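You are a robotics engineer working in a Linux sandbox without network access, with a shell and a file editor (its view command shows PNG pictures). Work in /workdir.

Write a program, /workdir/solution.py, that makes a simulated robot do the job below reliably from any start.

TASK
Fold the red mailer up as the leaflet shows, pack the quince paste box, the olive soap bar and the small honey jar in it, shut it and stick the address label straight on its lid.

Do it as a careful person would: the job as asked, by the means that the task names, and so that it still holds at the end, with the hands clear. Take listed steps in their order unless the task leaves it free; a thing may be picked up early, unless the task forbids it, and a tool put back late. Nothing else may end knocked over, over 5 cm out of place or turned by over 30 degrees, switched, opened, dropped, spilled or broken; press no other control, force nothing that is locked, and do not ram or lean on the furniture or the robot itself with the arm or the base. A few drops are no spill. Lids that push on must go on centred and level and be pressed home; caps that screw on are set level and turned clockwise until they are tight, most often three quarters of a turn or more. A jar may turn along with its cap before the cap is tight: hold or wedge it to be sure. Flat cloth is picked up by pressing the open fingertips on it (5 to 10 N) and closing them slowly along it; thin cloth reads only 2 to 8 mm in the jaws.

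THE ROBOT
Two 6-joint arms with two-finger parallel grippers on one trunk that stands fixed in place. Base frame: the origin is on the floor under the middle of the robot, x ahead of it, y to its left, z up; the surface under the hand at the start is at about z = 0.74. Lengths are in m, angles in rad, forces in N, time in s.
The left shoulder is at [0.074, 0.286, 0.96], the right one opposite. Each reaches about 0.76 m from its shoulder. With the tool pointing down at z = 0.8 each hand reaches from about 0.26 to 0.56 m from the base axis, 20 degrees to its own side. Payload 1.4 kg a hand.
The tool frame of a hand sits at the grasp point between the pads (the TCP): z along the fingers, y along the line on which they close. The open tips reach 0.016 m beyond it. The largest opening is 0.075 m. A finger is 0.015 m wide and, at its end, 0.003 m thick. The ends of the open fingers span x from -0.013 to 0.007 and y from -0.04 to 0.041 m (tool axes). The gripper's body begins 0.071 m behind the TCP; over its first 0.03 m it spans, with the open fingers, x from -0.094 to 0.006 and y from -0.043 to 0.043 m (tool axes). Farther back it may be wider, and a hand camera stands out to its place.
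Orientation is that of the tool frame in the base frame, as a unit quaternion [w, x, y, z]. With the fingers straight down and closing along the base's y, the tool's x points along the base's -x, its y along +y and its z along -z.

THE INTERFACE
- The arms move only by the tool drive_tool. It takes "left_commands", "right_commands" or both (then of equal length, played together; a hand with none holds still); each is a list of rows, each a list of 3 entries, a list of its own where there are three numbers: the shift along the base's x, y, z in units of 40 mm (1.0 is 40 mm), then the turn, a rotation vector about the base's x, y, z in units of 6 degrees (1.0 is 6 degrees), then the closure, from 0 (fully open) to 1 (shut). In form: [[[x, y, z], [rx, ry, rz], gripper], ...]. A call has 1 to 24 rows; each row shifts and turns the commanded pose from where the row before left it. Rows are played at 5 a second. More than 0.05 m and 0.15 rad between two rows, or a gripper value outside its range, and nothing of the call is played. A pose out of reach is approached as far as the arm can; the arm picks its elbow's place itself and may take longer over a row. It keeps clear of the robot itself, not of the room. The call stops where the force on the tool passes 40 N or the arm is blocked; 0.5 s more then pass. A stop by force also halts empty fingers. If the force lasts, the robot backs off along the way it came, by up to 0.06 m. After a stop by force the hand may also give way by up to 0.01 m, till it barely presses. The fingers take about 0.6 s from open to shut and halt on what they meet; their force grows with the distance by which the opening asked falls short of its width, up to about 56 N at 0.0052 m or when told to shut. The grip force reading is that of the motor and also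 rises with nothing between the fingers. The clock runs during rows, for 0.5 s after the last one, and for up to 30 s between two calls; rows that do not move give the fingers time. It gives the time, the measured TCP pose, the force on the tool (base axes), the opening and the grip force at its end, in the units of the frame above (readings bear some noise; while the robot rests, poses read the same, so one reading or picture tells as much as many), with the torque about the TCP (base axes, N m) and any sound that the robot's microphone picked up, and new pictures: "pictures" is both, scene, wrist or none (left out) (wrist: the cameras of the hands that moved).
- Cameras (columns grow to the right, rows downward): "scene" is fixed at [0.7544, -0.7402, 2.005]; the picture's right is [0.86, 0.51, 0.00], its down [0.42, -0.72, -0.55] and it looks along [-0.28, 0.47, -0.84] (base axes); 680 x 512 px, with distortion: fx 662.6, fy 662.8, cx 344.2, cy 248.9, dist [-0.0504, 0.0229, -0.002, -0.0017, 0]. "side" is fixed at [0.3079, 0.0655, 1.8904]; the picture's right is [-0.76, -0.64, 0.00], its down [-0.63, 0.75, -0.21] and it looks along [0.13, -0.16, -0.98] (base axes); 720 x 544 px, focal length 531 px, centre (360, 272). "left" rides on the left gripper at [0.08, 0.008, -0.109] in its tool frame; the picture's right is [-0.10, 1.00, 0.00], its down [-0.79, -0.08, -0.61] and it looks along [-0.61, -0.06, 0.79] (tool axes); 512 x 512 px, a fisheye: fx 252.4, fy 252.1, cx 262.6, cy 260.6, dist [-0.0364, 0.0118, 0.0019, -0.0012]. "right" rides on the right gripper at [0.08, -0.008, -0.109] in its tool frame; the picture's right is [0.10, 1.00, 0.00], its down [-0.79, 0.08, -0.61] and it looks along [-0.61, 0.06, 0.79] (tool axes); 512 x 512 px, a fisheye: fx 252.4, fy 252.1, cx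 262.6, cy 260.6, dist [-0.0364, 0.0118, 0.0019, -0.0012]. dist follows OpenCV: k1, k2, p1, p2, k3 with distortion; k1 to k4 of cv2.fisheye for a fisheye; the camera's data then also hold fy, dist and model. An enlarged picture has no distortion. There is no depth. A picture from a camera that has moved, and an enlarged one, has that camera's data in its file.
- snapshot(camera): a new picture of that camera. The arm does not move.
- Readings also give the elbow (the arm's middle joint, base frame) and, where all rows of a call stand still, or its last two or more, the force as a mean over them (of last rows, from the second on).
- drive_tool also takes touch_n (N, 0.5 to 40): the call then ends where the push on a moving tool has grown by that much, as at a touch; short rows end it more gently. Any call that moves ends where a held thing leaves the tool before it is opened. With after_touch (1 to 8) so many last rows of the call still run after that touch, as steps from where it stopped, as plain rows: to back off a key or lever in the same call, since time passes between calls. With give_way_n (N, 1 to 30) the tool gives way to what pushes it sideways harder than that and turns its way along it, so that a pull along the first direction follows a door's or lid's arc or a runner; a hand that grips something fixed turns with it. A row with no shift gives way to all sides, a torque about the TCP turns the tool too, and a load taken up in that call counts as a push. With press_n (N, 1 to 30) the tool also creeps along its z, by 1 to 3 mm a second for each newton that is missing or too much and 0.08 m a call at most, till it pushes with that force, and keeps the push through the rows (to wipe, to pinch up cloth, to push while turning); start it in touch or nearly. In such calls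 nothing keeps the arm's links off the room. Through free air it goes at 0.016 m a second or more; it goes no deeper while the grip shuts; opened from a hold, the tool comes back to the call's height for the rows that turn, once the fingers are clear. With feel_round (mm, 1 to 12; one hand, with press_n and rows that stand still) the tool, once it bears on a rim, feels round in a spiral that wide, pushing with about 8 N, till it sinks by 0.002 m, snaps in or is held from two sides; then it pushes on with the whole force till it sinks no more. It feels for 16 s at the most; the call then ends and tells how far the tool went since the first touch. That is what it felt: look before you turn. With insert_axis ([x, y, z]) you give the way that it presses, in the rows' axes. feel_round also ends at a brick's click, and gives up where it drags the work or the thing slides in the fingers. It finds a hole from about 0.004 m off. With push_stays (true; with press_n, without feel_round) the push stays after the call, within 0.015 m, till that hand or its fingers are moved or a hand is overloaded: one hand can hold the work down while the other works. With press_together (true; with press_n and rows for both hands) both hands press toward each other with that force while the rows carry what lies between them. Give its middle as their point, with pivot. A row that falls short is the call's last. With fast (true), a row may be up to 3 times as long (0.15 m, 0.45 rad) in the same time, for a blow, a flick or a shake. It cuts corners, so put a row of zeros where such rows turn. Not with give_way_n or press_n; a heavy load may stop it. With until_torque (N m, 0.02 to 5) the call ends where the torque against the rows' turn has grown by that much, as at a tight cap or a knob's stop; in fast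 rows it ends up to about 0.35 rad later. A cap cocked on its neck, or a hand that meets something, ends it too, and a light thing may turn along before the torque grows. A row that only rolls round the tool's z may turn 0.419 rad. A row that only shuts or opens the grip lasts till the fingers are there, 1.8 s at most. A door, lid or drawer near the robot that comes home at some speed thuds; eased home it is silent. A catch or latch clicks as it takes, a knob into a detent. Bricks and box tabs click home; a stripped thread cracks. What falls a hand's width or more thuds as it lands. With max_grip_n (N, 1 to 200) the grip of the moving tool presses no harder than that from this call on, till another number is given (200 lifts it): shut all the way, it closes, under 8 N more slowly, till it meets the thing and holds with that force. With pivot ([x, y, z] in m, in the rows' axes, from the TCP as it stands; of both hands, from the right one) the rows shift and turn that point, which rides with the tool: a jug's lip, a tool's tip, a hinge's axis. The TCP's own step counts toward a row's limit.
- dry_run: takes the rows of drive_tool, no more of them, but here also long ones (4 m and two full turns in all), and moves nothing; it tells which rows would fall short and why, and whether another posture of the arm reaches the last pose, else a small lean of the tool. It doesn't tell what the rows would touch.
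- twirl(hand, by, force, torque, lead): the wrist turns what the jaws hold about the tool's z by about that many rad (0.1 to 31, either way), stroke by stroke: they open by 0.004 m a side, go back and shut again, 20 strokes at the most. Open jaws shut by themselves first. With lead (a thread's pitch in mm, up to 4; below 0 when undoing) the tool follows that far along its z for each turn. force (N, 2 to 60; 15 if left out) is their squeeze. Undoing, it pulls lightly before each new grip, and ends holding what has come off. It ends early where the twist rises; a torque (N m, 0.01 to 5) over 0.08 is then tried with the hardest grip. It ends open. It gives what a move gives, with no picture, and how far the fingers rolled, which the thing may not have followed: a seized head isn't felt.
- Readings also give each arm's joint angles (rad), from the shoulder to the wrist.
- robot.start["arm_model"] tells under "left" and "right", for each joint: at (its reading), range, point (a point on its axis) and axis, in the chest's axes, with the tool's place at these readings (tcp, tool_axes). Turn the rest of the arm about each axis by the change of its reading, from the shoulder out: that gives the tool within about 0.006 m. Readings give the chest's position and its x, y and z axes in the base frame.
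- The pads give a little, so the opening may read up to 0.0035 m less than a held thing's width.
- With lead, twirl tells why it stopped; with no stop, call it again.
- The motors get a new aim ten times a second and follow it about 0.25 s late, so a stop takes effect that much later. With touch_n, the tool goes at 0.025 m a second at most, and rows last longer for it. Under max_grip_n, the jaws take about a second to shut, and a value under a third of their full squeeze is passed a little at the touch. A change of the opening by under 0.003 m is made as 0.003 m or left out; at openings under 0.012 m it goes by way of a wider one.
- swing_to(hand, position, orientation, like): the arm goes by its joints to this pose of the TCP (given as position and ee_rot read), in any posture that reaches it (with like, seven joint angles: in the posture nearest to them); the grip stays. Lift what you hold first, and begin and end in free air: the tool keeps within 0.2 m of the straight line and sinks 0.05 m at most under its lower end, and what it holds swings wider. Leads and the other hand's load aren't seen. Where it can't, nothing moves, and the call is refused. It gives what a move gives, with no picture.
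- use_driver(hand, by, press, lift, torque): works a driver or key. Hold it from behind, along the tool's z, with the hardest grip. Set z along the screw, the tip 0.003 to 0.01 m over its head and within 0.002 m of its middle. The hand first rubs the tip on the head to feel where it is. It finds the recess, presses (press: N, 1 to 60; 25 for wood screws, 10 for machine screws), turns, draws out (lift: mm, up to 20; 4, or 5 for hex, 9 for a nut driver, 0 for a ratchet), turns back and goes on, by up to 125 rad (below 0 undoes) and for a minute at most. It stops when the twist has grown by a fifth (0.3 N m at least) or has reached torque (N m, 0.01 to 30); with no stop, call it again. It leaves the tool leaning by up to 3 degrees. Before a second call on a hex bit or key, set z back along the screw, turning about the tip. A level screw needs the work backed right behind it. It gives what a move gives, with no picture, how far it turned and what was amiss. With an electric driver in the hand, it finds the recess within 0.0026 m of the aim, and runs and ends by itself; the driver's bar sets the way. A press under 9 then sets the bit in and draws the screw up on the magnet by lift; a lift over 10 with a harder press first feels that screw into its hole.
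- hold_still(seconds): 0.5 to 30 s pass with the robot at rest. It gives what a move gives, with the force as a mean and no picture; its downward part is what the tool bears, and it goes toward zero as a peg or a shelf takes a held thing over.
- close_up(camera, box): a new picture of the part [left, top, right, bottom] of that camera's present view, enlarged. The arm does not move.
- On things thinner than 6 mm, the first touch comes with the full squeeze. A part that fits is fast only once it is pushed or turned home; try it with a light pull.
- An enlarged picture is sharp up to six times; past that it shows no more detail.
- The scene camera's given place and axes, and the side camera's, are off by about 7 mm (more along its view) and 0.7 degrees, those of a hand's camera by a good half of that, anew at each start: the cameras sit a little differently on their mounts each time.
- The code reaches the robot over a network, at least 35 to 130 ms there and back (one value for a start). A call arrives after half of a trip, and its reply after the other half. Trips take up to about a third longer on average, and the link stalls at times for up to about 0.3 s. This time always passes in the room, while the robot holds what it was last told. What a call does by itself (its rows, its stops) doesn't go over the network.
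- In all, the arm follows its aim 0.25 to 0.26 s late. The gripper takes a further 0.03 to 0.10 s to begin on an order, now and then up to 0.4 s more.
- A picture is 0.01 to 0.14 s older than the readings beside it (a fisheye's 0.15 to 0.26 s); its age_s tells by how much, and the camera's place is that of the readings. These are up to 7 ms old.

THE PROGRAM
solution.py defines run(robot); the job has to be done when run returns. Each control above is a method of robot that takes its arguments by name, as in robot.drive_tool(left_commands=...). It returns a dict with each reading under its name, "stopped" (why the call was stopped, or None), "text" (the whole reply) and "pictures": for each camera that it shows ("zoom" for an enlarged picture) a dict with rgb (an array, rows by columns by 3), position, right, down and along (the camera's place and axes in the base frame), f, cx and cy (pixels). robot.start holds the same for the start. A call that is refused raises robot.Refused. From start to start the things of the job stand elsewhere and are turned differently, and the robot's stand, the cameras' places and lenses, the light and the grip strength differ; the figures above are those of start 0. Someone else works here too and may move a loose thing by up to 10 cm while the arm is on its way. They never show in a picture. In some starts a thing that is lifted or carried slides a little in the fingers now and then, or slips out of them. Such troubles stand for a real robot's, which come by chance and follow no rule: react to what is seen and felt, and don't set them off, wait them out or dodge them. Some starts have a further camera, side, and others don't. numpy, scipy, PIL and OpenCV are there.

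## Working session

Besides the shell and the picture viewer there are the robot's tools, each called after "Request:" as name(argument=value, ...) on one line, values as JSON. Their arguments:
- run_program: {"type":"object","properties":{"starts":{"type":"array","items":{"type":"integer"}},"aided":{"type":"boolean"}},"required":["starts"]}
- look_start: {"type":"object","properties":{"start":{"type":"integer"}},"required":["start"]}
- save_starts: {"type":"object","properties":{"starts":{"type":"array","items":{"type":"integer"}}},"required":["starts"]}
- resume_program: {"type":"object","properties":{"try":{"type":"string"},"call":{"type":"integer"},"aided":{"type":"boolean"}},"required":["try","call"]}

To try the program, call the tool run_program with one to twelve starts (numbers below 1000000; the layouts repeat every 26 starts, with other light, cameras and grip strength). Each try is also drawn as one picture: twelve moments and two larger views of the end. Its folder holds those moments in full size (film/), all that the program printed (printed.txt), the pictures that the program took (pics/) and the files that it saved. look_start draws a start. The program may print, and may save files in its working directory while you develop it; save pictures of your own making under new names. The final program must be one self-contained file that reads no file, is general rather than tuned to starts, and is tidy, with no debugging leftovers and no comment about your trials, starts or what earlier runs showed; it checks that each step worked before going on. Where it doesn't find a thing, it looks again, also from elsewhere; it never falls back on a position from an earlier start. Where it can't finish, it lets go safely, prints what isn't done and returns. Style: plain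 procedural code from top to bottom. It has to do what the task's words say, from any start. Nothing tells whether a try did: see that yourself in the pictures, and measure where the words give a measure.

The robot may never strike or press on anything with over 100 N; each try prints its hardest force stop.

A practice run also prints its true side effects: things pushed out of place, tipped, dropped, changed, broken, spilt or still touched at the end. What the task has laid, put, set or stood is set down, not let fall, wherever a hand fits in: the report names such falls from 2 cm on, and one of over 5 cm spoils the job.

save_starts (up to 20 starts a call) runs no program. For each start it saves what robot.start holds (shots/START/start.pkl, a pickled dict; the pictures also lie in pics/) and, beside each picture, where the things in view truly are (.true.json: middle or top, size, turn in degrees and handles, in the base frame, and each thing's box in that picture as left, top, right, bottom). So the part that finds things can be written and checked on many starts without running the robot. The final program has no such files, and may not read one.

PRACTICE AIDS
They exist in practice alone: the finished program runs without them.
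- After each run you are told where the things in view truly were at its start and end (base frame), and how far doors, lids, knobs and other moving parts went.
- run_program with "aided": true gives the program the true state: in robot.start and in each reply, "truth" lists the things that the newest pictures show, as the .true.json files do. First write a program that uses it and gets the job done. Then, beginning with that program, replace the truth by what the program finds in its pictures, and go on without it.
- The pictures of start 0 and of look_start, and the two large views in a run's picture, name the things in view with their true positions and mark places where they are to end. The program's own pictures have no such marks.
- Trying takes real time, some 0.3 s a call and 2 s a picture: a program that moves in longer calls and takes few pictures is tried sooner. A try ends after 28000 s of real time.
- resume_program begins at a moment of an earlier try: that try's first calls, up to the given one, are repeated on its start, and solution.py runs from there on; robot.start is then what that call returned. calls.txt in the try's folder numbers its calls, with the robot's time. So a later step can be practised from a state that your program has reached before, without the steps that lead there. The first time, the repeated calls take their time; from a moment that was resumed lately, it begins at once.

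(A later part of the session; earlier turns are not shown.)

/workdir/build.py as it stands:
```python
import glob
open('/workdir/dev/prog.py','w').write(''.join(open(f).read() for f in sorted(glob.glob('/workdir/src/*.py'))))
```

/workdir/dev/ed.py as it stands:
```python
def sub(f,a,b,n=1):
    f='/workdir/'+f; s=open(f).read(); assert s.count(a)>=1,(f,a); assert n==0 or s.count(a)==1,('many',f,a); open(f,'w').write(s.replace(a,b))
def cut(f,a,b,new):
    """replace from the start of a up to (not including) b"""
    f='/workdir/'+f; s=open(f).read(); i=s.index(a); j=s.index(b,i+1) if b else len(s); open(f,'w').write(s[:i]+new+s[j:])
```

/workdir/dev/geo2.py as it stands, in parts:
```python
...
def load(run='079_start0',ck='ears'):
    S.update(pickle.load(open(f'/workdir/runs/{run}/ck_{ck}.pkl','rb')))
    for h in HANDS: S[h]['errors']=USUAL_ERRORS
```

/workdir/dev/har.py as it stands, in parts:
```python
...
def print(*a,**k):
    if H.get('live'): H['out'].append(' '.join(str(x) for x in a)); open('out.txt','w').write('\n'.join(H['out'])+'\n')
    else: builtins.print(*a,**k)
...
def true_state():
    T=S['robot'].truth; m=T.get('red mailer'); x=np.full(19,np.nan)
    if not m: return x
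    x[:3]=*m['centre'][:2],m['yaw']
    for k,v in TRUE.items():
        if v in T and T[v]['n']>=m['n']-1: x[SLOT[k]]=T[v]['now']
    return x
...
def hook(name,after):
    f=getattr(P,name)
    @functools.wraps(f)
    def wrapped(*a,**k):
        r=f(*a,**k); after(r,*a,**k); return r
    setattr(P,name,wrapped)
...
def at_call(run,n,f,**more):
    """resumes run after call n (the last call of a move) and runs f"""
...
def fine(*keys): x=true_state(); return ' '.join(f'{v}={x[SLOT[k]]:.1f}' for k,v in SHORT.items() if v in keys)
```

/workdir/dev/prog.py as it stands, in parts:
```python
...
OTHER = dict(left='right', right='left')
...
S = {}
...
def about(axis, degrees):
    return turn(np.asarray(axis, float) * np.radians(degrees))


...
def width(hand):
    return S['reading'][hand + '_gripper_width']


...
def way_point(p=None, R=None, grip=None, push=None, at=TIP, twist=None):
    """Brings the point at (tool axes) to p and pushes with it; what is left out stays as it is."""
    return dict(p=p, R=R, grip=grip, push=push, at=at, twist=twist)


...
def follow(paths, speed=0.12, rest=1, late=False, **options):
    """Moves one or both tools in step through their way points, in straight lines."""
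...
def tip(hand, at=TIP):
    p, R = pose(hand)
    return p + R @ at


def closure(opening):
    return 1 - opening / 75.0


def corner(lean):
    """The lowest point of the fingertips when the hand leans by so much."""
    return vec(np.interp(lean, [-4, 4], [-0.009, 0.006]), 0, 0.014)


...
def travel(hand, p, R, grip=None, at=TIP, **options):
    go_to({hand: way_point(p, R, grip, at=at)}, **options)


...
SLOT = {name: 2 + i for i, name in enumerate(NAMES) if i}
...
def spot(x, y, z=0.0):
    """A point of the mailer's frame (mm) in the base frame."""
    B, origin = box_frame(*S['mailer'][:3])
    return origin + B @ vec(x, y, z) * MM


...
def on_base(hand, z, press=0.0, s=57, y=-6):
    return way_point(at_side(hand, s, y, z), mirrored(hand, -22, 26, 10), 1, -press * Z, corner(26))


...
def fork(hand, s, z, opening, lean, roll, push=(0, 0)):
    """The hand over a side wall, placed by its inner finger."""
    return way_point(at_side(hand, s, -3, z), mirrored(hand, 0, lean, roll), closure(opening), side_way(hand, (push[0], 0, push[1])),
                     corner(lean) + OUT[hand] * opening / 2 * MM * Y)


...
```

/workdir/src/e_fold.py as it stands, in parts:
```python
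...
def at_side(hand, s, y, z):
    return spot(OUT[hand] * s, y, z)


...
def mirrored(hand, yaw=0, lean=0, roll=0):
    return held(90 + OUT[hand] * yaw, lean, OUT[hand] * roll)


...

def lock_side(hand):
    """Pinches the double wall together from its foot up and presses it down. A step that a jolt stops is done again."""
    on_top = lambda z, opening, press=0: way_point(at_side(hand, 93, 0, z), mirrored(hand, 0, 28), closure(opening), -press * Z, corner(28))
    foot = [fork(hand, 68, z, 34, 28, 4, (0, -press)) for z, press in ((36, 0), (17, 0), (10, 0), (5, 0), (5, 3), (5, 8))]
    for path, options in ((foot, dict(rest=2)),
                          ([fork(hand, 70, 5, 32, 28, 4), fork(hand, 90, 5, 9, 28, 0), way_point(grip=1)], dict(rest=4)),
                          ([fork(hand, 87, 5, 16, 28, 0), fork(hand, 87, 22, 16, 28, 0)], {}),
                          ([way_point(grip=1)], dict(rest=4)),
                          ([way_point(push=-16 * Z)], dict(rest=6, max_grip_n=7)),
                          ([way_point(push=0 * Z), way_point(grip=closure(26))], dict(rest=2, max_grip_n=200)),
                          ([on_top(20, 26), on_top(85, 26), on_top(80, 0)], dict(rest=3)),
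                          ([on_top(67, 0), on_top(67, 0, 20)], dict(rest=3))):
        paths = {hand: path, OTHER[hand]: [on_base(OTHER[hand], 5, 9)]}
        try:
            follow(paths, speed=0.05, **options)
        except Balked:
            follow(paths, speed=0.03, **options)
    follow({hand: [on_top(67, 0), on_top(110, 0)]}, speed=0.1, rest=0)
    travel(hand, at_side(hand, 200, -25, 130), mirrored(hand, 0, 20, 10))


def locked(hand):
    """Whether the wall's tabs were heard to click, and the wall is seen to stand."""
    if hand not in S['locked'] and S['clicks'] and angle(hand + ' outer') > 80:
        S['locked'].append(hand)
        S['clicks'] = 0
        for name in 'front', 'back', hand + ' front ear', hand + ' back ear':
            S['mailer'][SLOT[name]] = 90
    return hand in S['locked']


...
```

Request:
resume_program(try="091_start11", call=539, aided=true)

```text
start 11: the program ran to its end; ended at 988 s after 14 calls; force stops 0; side effects: fp box is still touched; picture: runs/092_start11/film.png
truly, at the start (base frame, m): red mailer middle [0.368, -0.014, 0.741], turned 132.0 degrees; quince paste box middle [0.593, 0.25, 0.749], turned -162.0 degrees; red mailer inside top [0.365, -0.017, 0.743], turned 132.0 degrees; olive soap bar middle [0.313, 0.327, 0.749], turned 32.0 degrees; small honey jar middle [0.545, -0.261, 0.759], turned -147.0 degrees; address label middle [0.344, -0.366, 0.815], turned -111.0 degrees; red mailer left back ear middle [0.382, -0.167, 0.741], turned to 0.0 degrees (shut 90.0, open 0.0); red mailer left lid wing middle [0.304, -0.22, 0.741], turned to 0.0 degrees (shut 90.0, open 0.0); red mailer back wall middle [0.299, -0.077, 0.741], turned to -0.0 degrees (shut 90.0, open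 0.0); red mailer lid middle [0.231, -0.138, 0.741], turned to -0.0 degrees (shut 90.0, open 0.0); red mailer left outer wall middle [0.455, -0.111, 0.741], turned to 0.0 degrees (shut 90.0, open 0.0); red mailer left wall top middle [0.478, -0.137, 0.741], turned to 0.0 degrees (shut 90.0, open 0.0); label feeder middle [0.382, -0.381, 0.777], turned -111.0 degrees; red mailer left inner wall middle [0.501, -0.162, 0.741], turned to 0.0 degrees (shut 90.0, open 0.0); red mailer right front ear middle [0.354, 0.138, 0.741], turned to -0.0 degrees (shut 90.0, open 0.0); red mailer right outer wall middle [0.281, 0.082, 0.741], turned to 0.0 degrees (shut 90.0, open 0.0)
truly, at the end (base frame, m): red mailer middle [0.474, 0.039, 0.741], turned -89.0 degrees; quince paste box middle [0.586, 0.381, 0.749], turned -179.0 degrees; red mailer inside top [0.478, 0.039, 0.743], turned -89.0 degrees; olive soap bar middle [0.315, 0.377, 0.749], turned 0.0 degrees; small honey jar middle [0.555, -0.343, 0.759], turned 172.0 degrees; address label middle [0.344, -0.366, 0.815], turned -111.0 degrees; red mailer left outer wall middle [0.473, 0.137, 0.773], turned to 89.9 degrees (shut 90.0, open 0.0); red mailer left inner wall middle [0.473, 0.13, 0.776], turned to 109.4 degrees (shut 90.0, open 0.0); red mailer left back ear middle [0.507, 0.134, 0.772], turned to 89.6 degrees (shut 90.0, open 0.0); red mailer left front ear middle [0.438, 0.133, 0.772], turned to 89.6 degrees (shut 90.0, open 0.0); red mailer left wall top middle [0.473, 0.134, 0.806], turned to 69.3 degrees (shut 90.0, open 0.0); red mailer right front ear middle [0.44, -0.057, 0.772], turned to 88.7 degrees (shut 90.0, open 0.0); red mailer right back ear middle [0.509, -0.058, 0.772], turned to 86.4 degrees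 (shut 90.0, open 0.0); red mailer right outer wall middle [0.475, -0.091, 0.742], turned to 0.1 degrees (shut 90.0, open 0.0); red mailer front wall middle [0.412, 0.038, 0.773], turned to 89.1 degrees (shut 90.0, open 0.0); red mailer back wall middle [0.535, 0.039, 0.773], turned to 90.3 degrees (shut 90.0, open 0.0)
truly, parts that move: red mailer left back ear turns from 90 (shut) to 0 (open) degrees: 0 at the start, -78.9 to 151.8 on the way, 89.6 at the end; red mailer left lid wing turns from 90 (shut) to 0 (open) degrees: 0 at the start, -1.6 to 0 on the way, -1.5 at the end; red mailer back wall turns from 90 (shut) to 0 (open) degrees: -0 at the start, -0.1 to 161.3 on the way, 90.3 at the end; red mailer lid turns from 90 (shut) to 0 (open) degrees: -0 at the start, -20.9 to 9.7 on the way, -9.1 at the end; red mailer left outer wall turns from 90 (shut) to 0 (open) degrees: 0 at the start, 0 to 90.4 on the way, 89.9 at the end; red mailer left wall top turns from 90 (shut) to 0 (open) degrees: 0 at the start, -0.6 to 99.2 on the way, 69.3 at the end; red mailer left inner wall turns from 90 (shut) to 0 (open) degrees: 0 at the start, 0 to 109.8 on the way, 109.4 at the end; red mailer right front ear turns from 90 (shut) to 0 (open) degrees: -0 at the start, -72.9 to 157.7 on the way, 88.7 at the end
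foot lf=89.5 lb=89.5 LO=89.0 LT=98.0 LI=59.0 w33.1 [-85.   5.   6.]
near lf=89.5 lb=89.5 LO=89.6 LT=70.7 LI=104.0 w14.5 [-92.   7.  10.]
g3 lf=89.5 lb=89.5 LO=89.6 LT=70.6 LI=104.2 w14.5 [-92.   7.  10.]
g7 lf=89.5 lb=89.6 LO=89.6 LT=70.6 LI=104.4 w14.3 [-93.   7.  10.]
g15 lf=89.6 lb=89.6 LO=90.0 LT=70.3 LI=109.8 w8.5 [-95.   7.  10.]
g56 lf=89.6 lb=89.6 LO=90.0 LT=70.4 LI=109.7 w8.5 [-95.   7.  10.]
g15 lf=89.6 lb=89.6 LO=90.0 LT=70.4 LI=109.7 w8.5 [-95.   7.  10.]
g5 lf=89.6 lb=89.6 LO=90.0 LT=70.5 LI=109.7 w8.5 [-95.   7.  10.]
g2 lf=89.6 lb=89.6 LO=90.0 LT=70.5 LI=109.6 w8.5 [-95.   6.  10.]
g1 lf=89.6 lb=89.6 LO=90.0 LT=70.5 LI=109.6 w8.5 [-94.   7.  10.]
open lf=89.6 lb=89.6 LO=89.9 LT=69.3 LI=109.4 w15.6 [-95.   7.  10.]
```

```bash
cd /workdir; cat > solution.py <<'EOF'
import sys,builtins; sys.path.insert(0,'/workdir/dev')
from har import *
def f():
    hand='left'; hold=lambda:[on_base(OTHER[hand], 5, 9)]
    def do(tag,path,speed=0.05,**o):
        follow({hand:path,OTHER[hand]:hold()},speed=speed,**o); t=(tip(hand)-spot(0,0))@about(Z,S['mailer'][2])*1000
        builtins.print(tag,fine('LO','LT','LI'),f'w{width(hand)*1000:.1f}',S['reading'][hand+'_grasp_force'])
    do('foot',[fork(hand, 68, z, 34, 28, 4, (0, -press)) for z, press in ((36, 0), (17, 0), (10, 0), (5, 0), (5, 3), (5, 8))],rest=2)
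    do('near',[fork(hand, 70, 5, 32, 28, 4), fork(hand, 87, 5, 15, 28, 0)],rest=1)
    for w in 11,10,9.5,9,8.5,8,7.5,7,6:
        do(f'w{w}',[way_point(grip=closure(w))],rest=3)
        do('   open',[way_point(grip=closure(15))],rest=1)
run=at_call('091_start11',539,f,holder='right')
EOF
```

```text
(no output)
```

Request:
resume_program(try="091_start11", call=539, aided=true)

```text
start 11: the program ran to its end; ended at 1003 s after 29 calls; force stops 0; side effects: fp box is still touched; picture: runs/093_start11/film.png
truly, at the start (base frame, m): red mailer middle [0.368, -0.014, 0.741], turned 132.0 degrees; quince paste box middle [0.593, 0.25, 0.749], turned -162.0 degrees; red mailer inside top [0.365, -0.017, 0.743], turned 132.0 degrees; olive soap bar middle [0.313, 0.327, 0.749], turned 32.0 degrees; small honey jar middle [0.545, -0.261, 0.759], turned -147.0 degrees; address label middle [0.344, -0.366, 0.815], turned -111.0 degrees; red mailer left back ear middle [0.382, -0.167, 0.741], turned to 0.0 degrees (shut 90.0, open 0.0); red mailer left lid wing middle [0.304, -0.22, 0.741], turned to 0.0 degrees (shut 90.0, open 0.0); red mailer back wall middle [0.299, -0.077, 0.741], turned to -0.0 degrees (shut 90.0, open 0.0); red mailer lid middle [0.231, -0.138, 0.741], turned to -0.0 degrees (shut 90.0, open 0.0); red mailer left outer wall middle [0.455, -0.111, 0.741], turned to 0.0 degrees (shut 90.0, open 0.0); red mailer left wall top middle [0.478, -0.137, 0.741], turned to 0.0 degrees (shut 90.0, open 0.0); label feeder middle [0.382, -0.381, 0.777], turned -111.0 degrees; red mailer left inner wall middle [0.501, -0.162, 0.741], turned to 0.0 degrees (shut 90.0, open 0.0); red mailer right front ear middle [0.354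, 0.138, 0.741], turned to -0.0 degrees (shut 90.0, open 0.0); red mailer right outer wall middle [0.281, 0.082, 0.741], turned to 0.0 degrees (shut 90.0, open 0.0)
truly, at the end (base frame, m): red mailer middle [0.474, 0.038, 0.741], turned -89.0 degrees; quince paste box middle [0.586, 0.381, 0.749], turned -179.0 degrees; red mailer inside top [0.478, 0.038, 0.743], turned -89.0 degrees; olive soap bar middle [0.315, 0.377, 0.749], turned 0.0 degrees; small honey jar middle [0.555, -0.343, 0.759], turned 172.0 degrees; address label middle [0.344, -0.366, 0.815], turned -111.0 degrees; red mailer left outer wall middle [0.473, 0.137, 0.773], turned to 89.6 degrees (shut 90.0, open 0.0); red mailer left inner wall middle [0.473, 0.13, 0.775], turned to 99.6 degrees (shut 90.0, open 0.0); red mailer left front ear middle [0.438, 0.133, 0.772], turned to 89.5 degrees (shut 90.0, open 0.0); red mailer left wall top middle [0.473, 0.133, 0.805], turned to 79.7 degrees (shut 90.0, open 0.0); red mailer right front ear middle [0.44, -0.058, 0.772], turned to 88.6 degrees (shut 90.0, open 0.0); red mailer right back ear middle [0.509, -0.058, 0.772], turned to 86.3 degrees (shut 90.0, open 0.0); red mailer right outer wall middle [0.475, -0.092, 0.742], turned to 0.1 degrees (shut 90.0, open 0.0); red mailer front wall middle [0.412, 0.037, 0.773], turned to 89.1 degrees (shut 90.0, open 0.0); red mailer back wall middle [0.535, 0.039, 0.773], turned to 90.0 degrees (shut 90.0, open 0.0); red mailer right wall top middle [0.475, -0.127, 0.742], turned to 0.0 degrees (shut 90.0, open 0.0)
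truly, parts that move: red mailer left back ear turns from 90 (shut) to 0 (open) degrees: 0 at the start, 0 to 0 on the way, 0 at the end; red mailer left lid wing turns from 90 (shut) to 0 (open) degrees: 0 at the start, -1.5 to 0 on the way, -1.5 at the end; red mailer back wall turns from 90 (shut) to 0 (open) degrees: -0 at the start, -0 to 90.3 on the way, 90 at the end; red mailer lid turns from 90 (shut) to 0 (open) degrees: -0 at the start, -0 to -0 on the way, -0 at the end; red mailer left outer wall turns from 90 (shut) to 0 (open) degrees: 0 at the start, 0 to 90.4 on the way, 89.6 at the end; red mailer left wall top turns from 90 (shut) to 0 (open) degrees: 0 at the start, 0 to 99.2 on the way, 79.7 at the end; red mailer left inner wall turns from 90 (shut) to 0 (open) degrees: 0 at the start, 0 to 109.5 on the way, 99.6 at the end; red mailer right front ear turns from 90 (shut) to 0 (open) degrees: -0 at the start, -0 to 88.8 on the way, 88.6 at the end
foot LO=89.0 LT=98.0 LI=58.2 w35.0 0.2
near LO=89.9 LT=69.3 LI=109.3 w15.0 0.1
w11 LO=89.9 LT=69.3 LI=109.3 w11.0 0.0
   open LO=89.9 LT=69.3 LI=109.3 w15.0 0.0
w10 LO=89.9 LT=69.3 LI=109.5 w10.3 4.1
   open LO=89.9 LT=69.3 LI=109.5 w15.4 0.1
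w9.5 LO=89.9 LT=72.3 LI=107.8 w9.2 2.1
   open LO=89.7 LT=75.1 LI=104.0 w15.4 0.1
w9 LO=89.8 LT=76.2 LI=104.0 w9.2 4.0
   open LO=89.7 LT=76.5 LI=102.7 w15.4 0.0
w8.5 LO=90.0 LT=77.1 LI=103.2 w8.7 32.0
   open LO=89.7 LT=77.2 LI=102.0 w14.7 0.1
w8 LO=89.9 LT=78.0 LI=102.3 w9.2 9.7
   open LO=89.7 LT=78.1 LI=101.2 w15.2 0.1
w7.5 LO=90.0 LT=78.5 LI=101.9 w8.7 32.5
   open LO=89.7 LT=78.5 LI=100.7 w14.7 0.1
w7 LO=90.0 LT=79.2 LI=101.2 w8.5 33.9
   open LO=89.7 LT=79.2 LI=100.1 w14.5 0.0
w6 LO=90.0 LT=79.8 LI=100.6 w8.5 35.6
   open LO=89.6 LT=79.7 LI=99.6 w14.5 0.1
```

```bash
cd /workdir; cat > /tmp/e.py <<'EOF'
import sys; sys.path.insert(0,'/workdir/dev')
from ed import *
cut('src/e_fold.py','def lock_side(hand):','def locked(hand):','''def lock_side(hand):
    """Pinches the foot of the double wall a little tighter each time, so that the tabs find their slots, and presses it home."""
    on_top = lambda z, opening, press=0: way_point(at_side(hand, 93, 0, z), mirrored(hand, 0, 28), closure(opening), -press * Z, corner(28))

    def work(path, rest=1):
        paths = {hand: path, OTHER[hand]: [on_base(OTHER[hand], 5, 9)]}
        try:
            follow(paths, speed=0.05, rest=rest)
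        except Balked:
            follow(paths, speed=0.03, rest=rest)

    work([fork(hand, 68, z, 34, 28, 4, (0, -press)) for z, press in ((36, 0), (17, 0), (10, 0), (5, 0), (5, 3), (5, 8))], 2)
    approach = [fork(hand, 70, 5, 32, 28, 4)]
    for _ in range(3):
        work(approach + [fork(hand, 87, 5, 15, 28, 0)])
        for opening in 10, 9.5, 9, 8.5, 0:
            work([way_point(grip=closure(opening))], 3)
            work([way_point(grip=closure(15))])
        work([fork(hand, 87, 20, 15, 28, 0), on_top(30, 26), on_top(85, 26), on_top(80, 0)], 3)
        work([on_top(67, 0), on_top(67, 0, 20)], 3)
        if S['clicks']:
            break
        approach = [on_top(67, 0), on_top(85, 0), on_top(85, 30), on_top(20, 30)]
    follow({hand: [on_top(67, 0), on_top(110, 0)]}, speed=0.1, rest=0)
    travel(hand, at_side(hand, 200, -25, 130), mirrored(hand, 0, 20, 10))


''')
EOF
python3 /tmp/e.py; python3 build.py
cat > solution.py <<'EOF'
import sys,builtins; sys.path.insert(0,'/workdir/dev')
from har import *
def f():
    hand='left'; out=[]
    hook('follow',lambda r,*a,**k: out.append(fine('LT').split('=')[1]+f'/{true_state()[SLOT["left inner"]]:.0f}w{width(hand)*1000:.1f}'))
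    P.lock_side(hand); builtins.print(*out,S['clicks'])
def run(robot):
    t=robot.start['time_s']
    for r,n in ('091_start11',539),('091_start0',395),('090_start5',410):
        if any(l[0]==n and abs(l[2]-t)<.01 for l in pickle.load(open(f'/workdir/runs/{r}/log.pkl','rb'))): return at_call(r,n,f,holder='right')(robot)
EOF
```

```text
(no output)
```

Request:
resume_program(try="091_start0", call=395, aided=true)

```text
start 0: the program ran to its end; ended at 796 s after 38 calls; force stops 1, the hardest at 40 N; side effects: fp box is still touched; picture: runs/094_start0/film.png
truly, at the start (base frame, m): red mailer middle [0.453, -0.154, 0.741], turned 24.0 degrees; quince paste box middle [0.344, 0.191, 0.749], turned 38.0 degrees; red mailer inside top [0.452, -0.15, 0.743], turned 24.0 degrees; olive soap bar middle [0.383, 0.371, 0.749], turned -172.0 degrees; small honey jar middle [0.367, -0.42, 0.759], turned -92.0 degrees; address label middle [0.514, -0.346, 0.815], turned -90.0 degrees; red mailer left lid wing middle [0.278, -0.028, 0.741], turned to 0.0 degrees (shut 90.0, open 0.0); red mailer tuck flap middle [0.344, 0.096, 0.741], turned to -0.0 degrees (shut 90.0, open 0.0); red mailer lid middle [0.379, 0.015, 0.741], turned to -0.0 degrees (shut 90.0, open 0.0); red mailer left wall top middle [0.302, -0.22, 0.741], turned to 0.0 degrees (shut 90.0, open 0.0); red mailer left inner wall middle [0.271, -0.233, 0.741], turned to -0.0 degrees (shut 90.0, open 0.0); red mailer left back ear middle [0.304, -0.119, 0.741], turned to 0.0 degrees (shut 90.0, open 0.0); red mailer left outer wall middle [0.334, -0.206, 0.741], turned to -0.0 degrees (shut 90.0, open 0.0); red mailer back wall middle [0.416, -0.068, 0.741], turned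 to -0.0 degrees (shut 90.0, open 0.0); red mailer right lid wing middle [0.48, 0.061, 0.741], turned to 0.0 degrees (shut 90.0, open 0.0); red mailer left front ear middle [0.378, -0.287, 0.741], turned to -0.0 degrees (shut 90.0, open 0.0)
truly, at the end (base frame, m): red mailer middle [0.468, 0.032, 0.741], turned -91.0 degrees; quince paste box middle [0.345, 0.455, 0.749], turned 0.0 degrees; red mailer inside top [0.472, 0.032, 0.743], turned -91.0 degrees; olive soap bar middle [0.444, 0.396, 0.749], turned 180.0 degrees; small honey jar middle [0.367, -0.42, 0.759], turned -92.0 degrees; address label middle [0.514, -0.346, 0.815], turned -90.0 degrees; red mailer right front ear middle [0.432, -0.063, 0.772], turned to 89.3 degrees (shut 90.0, open 0.0); red mailer right back ear middle [0.501, -0.063, 0.772], turned to 90.3 degrees (shut 90.0, open 0.0); red mailer front wall middle [0.406, 0.032, 0.773], turned to 88.8 degrees (shut 90.0, open 0.0); red mailer right outer wall middle [0.467, -0.098, 0.742], turned to 0.1 degrees (shut 90.0, open 0.0); red mailer back wall middle [0.53, 0.031, 0.773], turned to 89.5 degrees (shut 90.0, open 0.0); red mailer right wall top middle [0.466, -0.133, 0.742], turned to -0.1 degrees (shut 90.0, open 0.0); red mailer lid middle [0.538, 0.031, 0.864], turned to -7.2 degrees (shut 90.0, open 0.0); red mailer left inner wall middle [0.469, 0.123, 0.774], turned to 93.3 degrees (shut 90.0, open 0.0); red mailer left lid wing middle [0.54, 0.141, 0.865], turned to -0.6 degrees (shut 90.0, open 0.0); red mailer right lid wing middle [0.537, -0.079, 0.865], turned to 0.0 degrees (shut 90.0, open 0.0)
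truly, parts that move: red mailer left lid wing turns from 90 (shut) to 0 (open) degrees: 0 at the start, -0.6 to 0.1 on the way, -0.6 at the end; red mailer tuck flap turns from 90 (shut) to 0 (open) degrees: -0 at the start, -0 to 43.2 on the way, 13.7 at the end; red mailer lid turns from 90 (shut) to 0 (open) degrees: -0 at the start, -19.7 to 10.1 on the way, -7.2 at the end; red mailer left wall top turns from 90 (shut) to 0 (open) degrees: 0 at the start, -0.5 to 99.4 on the way, 86 at the end; red mailer left inner wall turns from 90 (shut) to 0 (open) degrees: -0 at the start, -0 to 110.7 on the way, 93.3 at the end; red mailer left back ear turns from 90 (shut) to 0 (open) degrees: 0 at the start, -77.3 to 151.3 on the way, 89.5 at the end; red mailer left outer wall turns from 90 (shut) to 0 (open) degrees: -0 at the start, -0.2 to 90.4 on the way, 89.6 at the end; red mailer back wall turns from 90 (shut) to 0 (open) degrees: -0 at the start, -0.1 to 160.8 on the way, 89.5 at the end
98.1/59w34.0 69.6/107w15.4 69.3/110w10.4 69.3/110w15.6 70.8/109w9.4 69.3/109w15.4 70.6/109w9.4 69.3/109w15.4 70.3/110w8.8 69.4/109w14.8 69.4/111w8.4 69.4/109w15.4 69.4/109w0.0 69.5/109w0.0 69.4/109w15.2 69.3/110w10.4 69.3/110w14.4 71.7/108w9.6 75.2/104w15.6 79.3/101w9.4 79.3/100w15.4 79.7/101w8.6 79.6/100w14.6 80.2/100w8.4 80.1/99w15.4 80.1/99w0.0 86.7/94w0.0 86.0/93w0.0 86.0/93w0.0 2
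```

Request:
resume_program(try="090_start5", call=410, aided=true)

```text
start 5: the program ran to its end; ended at 821 s after 22 calls; force stops 0; side effects: fp box is still touched; picture: runs/095_start5/film.png
truly, at the start (base frame, m): red mailer middle [0.432, -0.016, 0.741], turned -96.0 degrees; quince paste box middle [0.474, 0.32, 0.749], turned -131.0 degrees; red mailer inside top [0.436, -0.016, 0.743], turned -96.0 degrees; olive soap bar middle [0.338, 0.244, 0.749], turned 144.0 degrees; small honey jar middle [0.331, -0.386, 0.759], turned 123.0 degrees; address label middle [0.41, -0.524, 0.815], turned -121.0 degrees; red mailer left front ear middle [0.354, 0.115, 0.741], turned to -0.0 degrees (shut 90.0, open 0.0); red mailer front wall middle [0.34, -0.007, 0.741], turned to 0.0 degrees (shut 90.0, open 0.0); red mailer left outer wall middle [0.446, 0.113, 0.741], turned to 0.0 degrees (shut 90.0, open 0.0); red mailer left wall top middle [0.449, 0.148, 0.741], turned to 0.0 degrees (shut 90.0, open 0.0); red mailer left inner wall middle [0.453, 0.182, 0.741], turned to 0.0 degrees (shut 90.0, open 0.0); red mailer right front ear middle [0.329, -0.128, 0.741], turned to -0.0 degrees (shut 90.0, open 0.0); red mailer right wall top middle [0.416, -0.18, 0.741], turned to 0.0 degrees (shut 90.0, open 0.0); red mailer right outer wall middle [0.419, -0.145, 0.741], turned to 0.0 degrees (shut 90.0, open 0.0); red mailer right inner wall middle [0.412, -0.214, 0.741], turned to 0.0 degrees (shut 90.0, open 0.0); red mailer left back ear middle [0.536, 0.096, 0.741], turned to 0.0 degrees (shut 90.0, open 0.0)
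truly, at the end (base frame, m): red mailer middle [0.477, 0.031, 0.741], turned -90.0 degrees; quince paste box middle [0.481, 0.416, 0.749], turned 179.0 degrees; red mailer inside top [0.481, 0.031, 0.743], turned -90.0 degrees; olive soap bar middle [0.326, 0.397, 0.749], turned 179.0 degrees; small honey jar middle [0.331, -0.386, 0.759], turned 123.0 degrees; address label middle [0.41, -0.524, 0.815], turned -121.0 degrees; red mailer right front ear middle [0.441, -0.064, 0.773], turned to 89.9 degrees (shut 90.0, open 0.0); red mailer right back ear middle [0.511, -0.067, 0.772], turned to 84.2 degrees (shut 90.0, open 0.0); red mailer right outer wall middle [0.476, -0.099, 0.742], turned to 0.0 degrees (shut 90.0, open 0.0); red mailer front wall middle [0.414, 0.031, 0.773], turned to 88.2 degrees (shut 90.0, open 0.0); red mailer back wall middle [0.538, 0.031, 0.773], turned to 90.0 degrees (shut 90.0, open 0.0); red mailer right wall top middle [0.476, -0.134, 0.742], turned to -0.0 degrees (shut 90.0, open 0.0); red mailer right inner wall middle [0.476, -0.167, 0.749], turned to 13.6 degrees (shut 90.0, open 0.0); red mailer right lid wing middle [0.546, -0.08, 0.865], turned to 0.1 degrees (shut 90.0, open 0.0); red mailer left wall top middle [0.477, 0.126, 0.805], turned to 85.7 degrees (shut 90.0, open 0.0); red mailer lid middle [0.547, 0.031, 0.864], turned to -7.9 degrees (shut 90.0, open 0.0)
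truly, parts that move: red mailer left front ear turns from 90 (shut) to 0 (open) degrees: -0 at the start, -76.6 to 166.5 on the way, 89.6 at the end; red mailer front wall turns from 90 (shut) to 0 (open) degrees: 0 at the start, 0 to 160.5 on the way, 88.2 at the end; red mailer left outer wall turns from 90 (shut) to 0 (open) degrees: 0 at the start, -0.3 to 90.5 on the way, 89.6 at the end; red mailer left wall top turns from 90 (shut) to 0 (open) degrees: 0 at the start, -1.4 to 99.1 on the way, 85.7 at the end; red mailer left inner wall turns from 90 (shut) to 0 (open) degrees: 0 at the start, 0 to 109.5 on the way, 93.6 at the end; red mailer right front ear turns from 90 (shut) to 0 (open) degrees: -0 at the start, -71.7 to 160.2 on the way, 89.9 at the end; red mailer right wall top turns from 90 (shut) to 0 (open) degrees: 0 at the start, 0 to 8.1 on the way, -0 at the end; red mailer right outer wall turns from 90 (shut) to 0 (open) degrees: 0 at the start, -0.1 to 0.1 on the way, 0 at the end
98.0/59w33.8 69.4/109w15.1 69.3/110w10.5 69.3/110w15.5 73.0/107w9.5 75.2/105w15.3 75.9/104w9.5 76.5/103w15.3 77.3/103w8.6 77.5/102w14.7 78.3/102w8.4 78.5/101w15.5 78.5/101w0.0 86.1/94w0.0 85.7/94w0.0 85.7/94w0.0 2
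```

```bash
cd /workdir; cat runs/094_start0/out.txt | cut -c1-200; python3 dev/lg.py 094_start0 405 416 LO,LT,LI | cut -c1-160
```

```text
  !! call 397 work:1613 row 4 (right hand): the force on the tool passed its limit at 40 [[0.8, 0.0, 0.4], [-0.1, 0.3, 0.6]]
  balk 399 work:1613 the arm was held up
  !! call 401 work:1613 row 4 (left hand): the held thing left the tool; the commanded p 
  !! call 421 work:1613 row 3 (left hand): the held thing left the tool; the commanded p 
  ~~ call 428 work:1613 heard: click, click
== ck z call 433 t=796.4 real=121
405 work l(-98 3 10)e(1 1 1)w16 r(53 -5 6)e(-1 -4 -2)w0 LO=90 LT=69 LI=110
406 work l(-96 3 10)e(3 0 1)w9 LT=71 LI=109
407 work LT=69
408 work LT=71
409 work LT=69
410 work l(-96 2 10)e(2 -0 1)w9 LT=70 LI=110
411 work LT=69 LI=109
412 work LI=111
413 work LI=109
414 work l(-94 5 82)e(3 -0 -1)w0 r(55 -5 6)e(-1 -3 -2)w0 
415 work l(-95 -3 66)e(1 -7 -3)w0 LT=70
416 work l(-96 1 9)e(2 -1 1)w15 LT=69
```

```bash
cd /workdir; sed -i 's/work(approach + \[fork(hand, 87, 5, 15, 28, 0)\])/work(approach + [fork(hand, 86, 5, 15, 28, -3)])/' src/e_fold.py; python3 build.py
```

```text
(no output)
```

Request:
resume_program(try="091_start0", call=395, aided=true)

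```text
start 0: the program ran to its end; ended at 774 s after 28 calls; force stops 0; side effects: fp box is still touched; picture: runs/096_start0/film.png
truly, at the start (base frame, m): red mailer middle [0.453, -0.154, 0.741], turned 24.0 degrees; quince paste box middle [0.344, 0.191, 0.749], turned 38.0 degrees; red mailer inside top [0.452, -0.15, 0.743], turned 24.0 degrees; olive soap bar middle [0.383, 0.371, 0.749], turned -172.0 degrees; small honey jar middle [0.367, -0.42, 0.759], turned -92.0 degrees; address label middle [0.514, -0.346, 0.815], turned -90.0 degrees; red mailer left lid wing middle [0.278, -0.028, 0.741], turned to 0.0 degrees (shut 90.0, open 0.0); red mailer tuck flap middle [0.344, 0.096, 0.741], turned to -0.0 degrees (shut 90.0, open 0.0); red mailer lid middle [0.379, 0.015, 0.741], turned to -0.0 degrees (shut 90.0, open 0.0); red mailer left wall top middle [0.302, -0.22, 0.741], turned to 0.0 degrees (shut 90.0, open 0.0); red mailer left inner wall middle [0.271, -0.233, 0.741], turned to -0.0 degrees (shut 90.0, open 0.0); red mailer left back ear middle [0.304, -0.119, 0.741], turned to 0.0 degrees (shut 90.0, open 0.0); red mailer left outer wall middle [0.334, -0.206, 0.741], turned to -0.0 degrees (shut 90.0, open 0.0); red mailer back wall middle [0.416, -0.068, 0.741], turned to -0.0 degrees (shut 90.0, open 0.0); red mailer right lid wing middle [0.48, 0.061, 0.741], turned to 0.0 degrees (shut 90.0, open 0.0); red mailer left front ear middle [0.378, -0.287, 0.741], turned to -0.0 degrees (shut 90.0, open 0.0)
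truly, at the end (base frame, m): red mailer middle [0.466, 0.034, 0.741], turned -91.0 degrees; quince paste box middle [0.345, 0.455, 0.749], turned 0.0 degrees; red mailer inside top [0.47, 0.034, 0.743], turned -91.0 degrees; olive soap bar middle [0.444, 0.396, 0.749], turned 180.0 degrees; small honey jar middle [0.367, -0.42, 0.759], turned -92.0 degrees; address label middle [0.514, -0.346, 0.815], turned -90.0 degrees; red mailer right front ear middle [0.43, -0.061, 0.772], turned to 89.5 degrees (shut 90.0, open 0.0); red mailer right back ear middle [0.499, -0.062, 0.772], turned to 90.5 degrees (shut 90.0, open 0.0); red mailer right outer wall middle [0.464, -0.096, 0.742], turned to 0.3 degrees (shut 90.0, open 0.0); red mailer front wall middle [0.404, 0.035, 0.773], turned to 88.8 degrees (shut 90.0, open 0.0); red mailer back wall middle [0.528, 0.033, 0.773], turned to 89.5 degrees (shut 90.0, open 0.0); red mailer right wall top middle [0.463, -0.131, 0.742], turned to -0.1 degrees (shut 90.0, open 0.0); red mailer right inner wall middle [0.463, -0.164, 0.751], turned to 16.2 degrees (shut 90.0, open 0.0); red mailer right lid wing middle [0.535, -0.078, 0.865], turned to 0.0 degrees (shut 90.0, open 0.0); red mailer lid middle [0.537, 0.032, 0.864], turned to -7.3 degrees (shut 90.0, open 0.0); red mailer left wall top middle [0.468, 0.129, 0.805], turned to 87.2 degrees (shut 90.0, open 0.0)
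truly, parts that move: red mailer left lid wing turns from 90 (shut) to 0 (open) degrees: 0 at the start, -0.6 to 0 on the way, -0.6 at the end; red mailer tuck flap turns from 90 (shut) to 0 (open) degrees: -0 at the start, -0 to -0 on the way, -0 at the end; red mailer lid turns from 90 (shut) to 0 (open) degrees: -0 at the start, -7.3 to -0 on the way, -7.3 at the end; red mailer left wall top turns from 90 (shut) to 0 (open) degrees: 0 at the start, 0 to 99.3 on the way, 87.2 at the end; red mailer left inner wall turns from 90 (shut) to 0 (open) degrees: -0 at the start, -0 to 107.5 on the way, 92.1 at the end; red mailer left back ear turns from 90 (shut) to 0 (open) degrees: 0 at the start, 0 to 0 on the way, 0 at the end; red mailer left outer wall turns from 90 (shut) to 0 (open) degrees: -0 at the start, -0 to 90.4 on the way, 89.6 at the end; red mailer back wall turns from 90 (shut) to 0 (open) degrees: -0 at the start, -0 to 89.6 on the way, 89.5 at the end
98.1/59w34.0 70.2/105w16.0 77.9/102w9.8 78.3/101w14.8 80.0/100w10.0 80.1/99w14.8 79.6/101w8.6 79.7/100w14.6 80.1/100w9.4 80.2/99w15.4 80.2/100w8.8 80.3/99w14.8 80.4/99w0.0 87.2/92w0.0 87.2/92w0.0 87.2/92w0.0 2
```

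Request:
resume_program(try="090_start5", call=410, aided=true)

```text
start 5: the program ran to its end; ended at 881 s after 57 calls; force stops 0; side effects: fp box is still touched; picture: runs/097_start5/film.png
truly, at the start (base frame, m): red mailer middle [0.432, -0.016, 0.741], turned -96.0 degrees; quince paste box middle [0.474, 0.32, 0.749], turned -131.0 degrees; red mailer inside top [0.436, -0.016, 0.743], turned -96.0 degrees; olive soap bar middle [0.338, 0.244, 0.749], turned 144.0 degrees; small honey jar middle [0.331, -0.386, 0.759], turned 123.0 degrees; address label middle [0.41, -0.524, 0.815], turned -121.0 degrees; red mailer left front ear middle [0.354, 0.115, 0.741], turned to -0.0 degrees (shut 90.0, open 0.0); red mailer front wall middle [0.34, -0.007, 0.741], turned to 0.0 degrees (shut 90.0, open 0.0); red mailer left outer wall middle [0.446, 0.113, 0.741], turned to 0.0 degrees (shut 90.0, open 0.0); red mailer left wall top middle [0.449, 0.148, 0.741], turned to 0.0 degrees (shut 90.0, open 0.0); red mailer left inner wall middle [0.453, 0.182, 0.741], turned to 0.0 degrees (shut 90.0, open 0.0); red mailer right front ear middle [0.329, -0.128, 0.741], turned to -0.0 degrees (shut 90.0, open 0.0); red mailer right wall top middle [0.416, -0.18, 0.741], turned to 0.0 degrees (shut 90.0, open 0.0); red mailer right outer wall middle [0.419, -0.145, 0.741], turned to 0.0 degrees (shut 90.0, open 0.0); red mailer right inner wall middle [0.412, -0.214, 0.741], turned to 0.0 degrees (shut 90.0, open 0.0); red mailer left back ear middle [0.536, 0.096, 0.741], turned to 0.0 degrees (shut 90.0, open 0.0)
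truly, at the end (base frame, m): red mailer middle [0.478, 0.028, 0.741], turned -91.0 degrees; quince paste box middle [0.481, 0.416, 0.749], turned 179.0 degrees; small honey jar middle [0.331, -0.386, 0.759], turned 123.0 degrees; address label middle [0.41, -0.524, 0.815], turned -121.0 degrees; red mailer right front ear middle [0.441, -0.066, 0.773], turned to 89.8 degrees (shut 90.0, open 0.0); red mailer right back ear middle [0.51, -0.07, 0.772], turned to 84.1 degrees (shut 90.0, open 0.0); red mailer right outer wall middle [0.475, -0.102, 0.742], turned to 0.1 degrees (shut 90.0, open 0.0); red mailer front wall middle [0.416, 0.03, 0.773], turned to 88.2 degrees (shut 90.0, open 0.0); red mailer back wall middle [0.54, 0.027, 0.773], turned to 89.4 degrees (shut 90.0, open 0.0); red mailer right wall top middle [0.474, -0.136, 0.742], turned to -0.0 degrees (shut 90.0, open 0.0); red mailer right inner wall middle [0.473, -0.17, 0.749], turned to 13.6 degrees (shut 90.0, open 0.0); red mailer left wall top middle [0.48, 0.124, 0.805], turned to 84.2 degrees (shut 90.0, open 0.0); red mailer right lid wing middle [0.546, -0.084, 0.865], turned to 0.1 degrees (shut 90.0, open 0.0); red mailer lid middle [0.549, 0.027, 0.864], turned to -7.8 degrees (shut 90.0, open 0.0); red mailer left lid wing middle [0.552, 0.137, 0.865], turned to -1.4 degrees (shut 90.0, open 0.0); red mailer left inner wall middle [0.48, 0.12, 0.774], turned to 95.1 degrees (shut 90.0, open 0.0)
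truly, parts that move: red mailer left front ear turns from 90 (shut) to 0 (open) degrees: -0 at the start, -0 to 92.2 on the way, 89.6 at the end; red mailer front wall turns from 90 (shut) to 0 (open) degrees: 0 at the start, 0 to 88.2 on the way, 88.2 at the end; red mailer left outer wall turns from 90 (shut) to 0 (open) degrees: 0 at the start, 0 to 90.4 on the way, 89.6 at the end; red mailer left wall top turns from 90 (shut) to 0 (open) degrees: 0 at the start, 0 to 99.1 on the way, 84.2 at the end; red mailer left inner wall turns from 90 (shut) to 0 (open) degrees: 0 at the start, 0 to 111.7 on the way, 95.1 at the end; red mailer right front ear turns from 90 (shut) to 0 (open) degrees: -0 at the start, -0 to 90.1 on the way, 89.8 at the end; red mailer right wall top turns from 90 (shut) to 0 (open) degrees: 0 at the start, 0 to 0 on the way, -0 at the end; red mailer right outer wall turns from 90 (shut) to 0 (open) degrees: 0 at the start, 0 to 0.3 on the way, 0.1 at the end
97.9/59w33.8 70.7/102w16.2 70.1/110w9.7 69.4/109w14.7 69.5/110w10.1 69.4/109w15.1 69.2/111w9.9 69.3/109w14.9 69.0/111w9.9 69.5/108w14.7 68.3/112w9.0 69.5/107w14.9 69.5/107w0.0 69.8/106w0.0 69.5/107w15.3 70.4/110w10.1 69.3/109w14.9 69.4/111w9.7 69.4/109w14.7 69.5/111w8.6 69.4/109w14.7 70.2/110w9.0 69.3/109w14.9 69.1/111w8.6 69.6/108w14.7 69.6/108w0.0 69.8/107w0.0 69.6/108w14.7 71.3/109w10.1 74.0/106w15.1 76.0/104w9.7 76.2/103w14.7 76.0/104w8.8 76.4/103w14.7 76.8/104w9.5 77.0/102w15.3 77.2/103w8.6 77.4/102w14.7 77.4/102w0.0 84.6/96w0.0 84.2/95w0.0 84.2/95w0.0 2
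```

Request:
resume_program(try="091_start11", call=539, aided=true)

```text
start 11: the program ran to its end; ended at 1000 s after 22 calls; force stops 0; side effects: fp box is still touched; picture: runs/098_start11/film.png
truly, at the start (base frame, m): red mailer middle [0.368, -0.014, 0.741], turned 132.0 degrees; quince paste box middle [0.593, 0.25, 0.749], turned -162.0 degrees; red mailer inside top [0.365, -0.017, 0.743], turned 132.0 degrees; olive soap bar middle [0.313, 0.327, 0.749], turned 32.0 degrees; small honey jar middle [0.545, -0.261, 0.759], turned -147.0 degrees; address label middle [0.344, -0.366, 0.815], turned -111.0 degrees; red mailer left back ear middle [0.382, -0.167, 0.741], turned to 0.0 degrees (shut 90.0, open 0.0); red mailer left lid wing middle [0.304, -0.22, 0.741], turned to 0.0 degrees (shut 90.0, open 0.0); red mailer back wall middle [0.299, -0.077, 0.741], turned to -0.0 degrees (shut 90.0, open 0.0); red mailer lid middle [0.231, -0.138, 0.741], turned to -0.0 degrees (shut 90.0, open 0.0); red mailer left outer wall middle [0.455, -0.111, 0.741], turned to 0.0 degrees (shut 90.0, open 0.0); red mailer left wall top middle [0.478, -0.137, 0.741], turned to 0.0 degrees (shut 90.0, open 0.0); label feeder middle [0.382, -0.381, 0.777], turned -111.0 degrees; red mailer left inner wall middle [0.501, -0.162, 0.741], turned to 0.0 degrees (shut 90.0, open 0.0); red mailer right front ear middle [0.354, 0.138, 0.741], turned to -0.0 degrees (shut 90.0, open 0.0); red mailer right outer wall middle [0.281, 0.082, 0.741], turned to 0.0 degrees (shut 90.0, open 0.0)
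truly, at the end (base frame, m): red mailer middle [0.474, 0.037, 0.741], turned -90.0 degrees; quince paste box middle [0.586, 0.381, 0.749], turned -179.0 degrees; red mailer inside top [0.478, 0.037, 0.743], turned -90.0 degrees; olive soap bar middle [0.315, 0.377, 0.749], turned 0.0 degrees; small honey jar middle [0.555, -0.343, 0.759], turned 172.0 degrees; address label middle [0.344, -0.366, 0.815], turned -111.0 degrees; red mailer right front ear middle [0.44, -0.058, 0.772], turned to 88.7 degrees (shut 90.0, open 0.0); red mailer right back ear middle [0.509, -0.059, 0.772], turned to 86.4 degrees (shut 90.0, open 0.0); red mailer right outer wall middle [0.475, -0.093, 0.742], turned to 0.2 degrees (shut 90.0, open 0.0); red mailer front wall middle [0.412, 0.037, 0.773], turned to 89.1 degrees (shut 90.0, open 0.0); red mailer back wall middle [0.536, 0.037, 0.773], turned to 90.2 degrees (shut 90.0, open 0.0); red mailer right wall top middle [0.475, -0.128, 0.742], turned to 0.0 degrees (shut 90.0, open 0.0); red mailer right inner wall middle [0.475, -0.161, 0.751], turned to 16.7 degrees (shut 90.0, open 0.0); red mailer right lid wing middle [0.545, -0.073, 0.865], turned to 0.0 degrees (shut 90.0, open 0.0); red mailer left wall top middle [0.474, 0.132, 0.804], turned to 93.2 degrees (shut 90.0, open 0.0); red mailer left lid wing middle [0.545, 0.148, 0.865], turned to -1.5 degrees (shut 90.0, open 0.0)
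truly, parts that move: red mailer left back ear turns from 90 (shut) to 0 (open) degrees: 0 at the start, 0 to 0 on the way, 0 at the end; red mailer left lid wing turns from 90 (shut) to 0 (open) degrees: 0 at the start, -1.5 to 0 on the way, -1.5 at the end; red mailer back wall turns from 90 (shut) to 0 (open) degrees: -0 at the start, -0 to 90.3 on the way, 90.2 at the end; red mailer lid turns from 90 (shut) to 0 (open) degrees: -0 at the start, -0 to -0 on the way, -0 at the end; red mailer left outer wall turns from 90 (shut) to 0 (open) degrees: 0 at the start, 0 to 90.4 on the way, 89.6 at the end; red mailer left wall top turns from 90 (shut) to 0 (open) degrees: 0 at the start, 0 to 99.2 on the way, 93.2 at the end; red mailer left inner wall turns from 90 (shut) to 0 (open) degrees: 0 at the start, 0 to 110.4 on the way, 86.2 at the end; red mailer right front ear turns from 90 (shut) to 0 (open) degrees: -0 at the start, -0 to 88.8 on the way, 88.7 at the end
98.0/58w35.0 70.0/104w15.6 79.4/101w9.9 79.7/100w15.0 81.3/99w9.9 81.4/98w14.7 81.4/99w8.7 81.4/98w14.7 81.9/98w9.0 81.9/97w15.0 82.3/98w8.7 82.2/97w14.7 82.2/97w0.0 94.3/86w0.0 93.2/86w0.0 93.2/86w0.0 2
```

```bash
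cd /workdir; sed -i 's/fork(hand, 86, 5, 15, 28, -3)/fork(hand, 86, 5, 16, 28, -2)/; s/for opening in 10, 9.5, 9, 8.5, 0:/for opening in 12, 11.4, 10.9, 10.4, 9.9, 9.4, 0:/; s/work(\[way_point(grip=closure(15))\])/work([way_point(grip=closure(16))])/' src/e_fold.py; python3 build.py
```

```text
(no output)
```

Request:
resume_program(try="090_start5", call=410, aided=true)

```text
start 5: the program ran to its end; ended at 824 s after 23 calls; force stops 0; side effects: fp box is still touched; picture: runs/099_start5/film.png
truly, at the start (base frame, m): red mailer middle [0.432, -0.016, 0.741], turned -96.0 degrees; quince paste box middle [0.474, 0.32, 0.749], turned -131.0 degrees; red mailer inside top [0.436, -0.016, 0.743], turned -96.0 degrees; olive soap bar middle [0.338, 0.244, 0.749], turned 144.0 degrees; small honey jar middle [0.331, -0.386, 0.759], turned 123.0 degrees; address label middle [0.41, -0.524, 0.815], turned -121.0 degrees; red mailer left front ear middle [0.354, 0.115, 0.741], turned to -0.0 degrees (shut 90.0, open 0.0); red mailer front wall middle [0.34, -0.007, 0.741], turned to 0.0 degrees (shut 90.0, open 0.0); red mailer left outer wall middle [0.446, 0.113, 0.741], turned to 0.0 degrees (shut 90.0, open 0.0); red mailer left wall top middle [0.449, 0.148, 0.741], turned to 0.0 degrees (shut 90.0, open 0.0); red mailer left inner wall middle [0.453, 0.182, 0.741], turned to 0.0 degrees (shut 90.0, open 0.0); red mailer right front ear middle [0.329, -0.128, 0.741], turned to -0.0 degrees (shut 90.0, open 0.0); red mailer right wall top middle [0.416, -0.18, 0.741], turned to 0.0 degrees (shut 90.0, open 0.0); red mailer right outer wall middle [0.419, -0.145, 0.741], turned to 0.0 degrees (shut 90.0, open 0.0); red mailer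 right inner wall middle [0.412, -0.214, 0.741], turned to 0.0 degrees (shut 90.0, open 0.0); red mailer left back ear middle [0.536, 0.096, 0.741], turned to 0.0 degrees (shut 90.0, open 0.0)
truly, at the end (base frame, m): red mailer middle [0.477, 0.03, 0.741], turned -90.0 degrees; quince paste box middle [0.481, 0.416, 0.749], turned 179.0 degrees; small honey jar middle [0.331, -0.386, 0.759], turned 123.0 degrees; address label middle [0.41, -0.524, 0.815], turned -121.0 degrees; red mailer right front ear middle [0.441, -0.065, 0.773], turned to 90.0 degrees (shut 90.0, open 0.0); red mailer right back ear middle [0.511, -0.068, 0.772], turned to 84.2 degrees (shut 90.0, open 0.0); red mailer right outer wall middle [0.476, -0.1, 0.742], turned to 0.0 degrees (shut 90.0, open 0.0); red mailer front wall middle [0.414, 0.031, 0.773], turned to 88.2 degrees (shut 90.0, open 0.0); red mailer back wall middle [0.539, 0.03, 0.773], turned to 89.7 degrees (shut 90.0, open 0.0); red mailer right wall top middle [0.476, -0.135, 0.742], turned to -0.0 degrees (shut 90.0, open 0.0); red mailer right inner wall middle [0.475, -0.168, 0.749], turned to 13.6 degrees (shut 90.0, open 0.0); red mailer right lid wing middle [0.547, -0.081, 0.865], turned to 0.1 degrees (shut 90.0, open 0.0); red mailer left wall top middle [0.478, 0.125, 0.804], turned to 93.1 degrees (shut 90.0, open 0.0); red mailer lid middle [0.547, 0.029, 0.864], turned to -7.8 degrees (shut 90.0, open 0.0); red mailer left lid wing middle [0.549, 0.14, 0.865], turned to -1.5 degrees (shut 90.0, open 0.0); red mailer left inner wall middle [0.478, 0.121, 0.773], turned to 86.3 degrees (shut 90.0, open 0.0)
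truly, parts that move: red mailer left front ear turns from 90 (shut) to 0 (open) degrees: -0 at the start, -0 to 92.2 on the way, 89.5 at the end; red mailer front wall turns from 90 (shut) to 0 (open) degrees: 0 at the start, 0 to 88.2 on the way, 88.2 at the end; red mailer left outer wall turns from 90 (shut) to 0 (open) degrees: 0 at the start, 0 to 90.4 on the way, 89.6 at the end; red mailer left wall top turns from 90 (shut) to 0 (open) degrees: 0 at the start, 0 to 99.1 on the way, 93.1 at the end; red mailer left inner wall turns from 90 (shut) to 0 (open) degrees: 0 at the start, 0 to 110.4 on the way, 86.3 at the end; red mailer right front ear turns from 90 (shut) to 0 (open) degrees: -0 at the start, -0 to 90.1 on the way, 90 at the end; red mailer right wall top turns from 90 (shut) to 0 (open) degrees: 0 at the start, 0 to 0 on the way, -0 at the end; red mailer right outer wall turns from 90 (shut) to 0 (open) degrees: 0 at the start, 0 to 0.1 on the way, 0 at the end
97.9/59w33.8 73.2/98w18.1 69.3/109w10.9 69.3/109w16.0 69.3/109w11.8 69.3/109w15.8 69.2/110w11.3 69.6/107w16.4 68.7/110w11.1 69.6/107w16.2 68.6/110w10.9 69.6/108w16.0 76.5/104w9.9 76.6/103w15.8 76.7/104w8.8 77.0/102w15.8 77.0/102w0.0 94.2/86w0.0 93.1/86w0.0 93.1/86w0.0 2
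```

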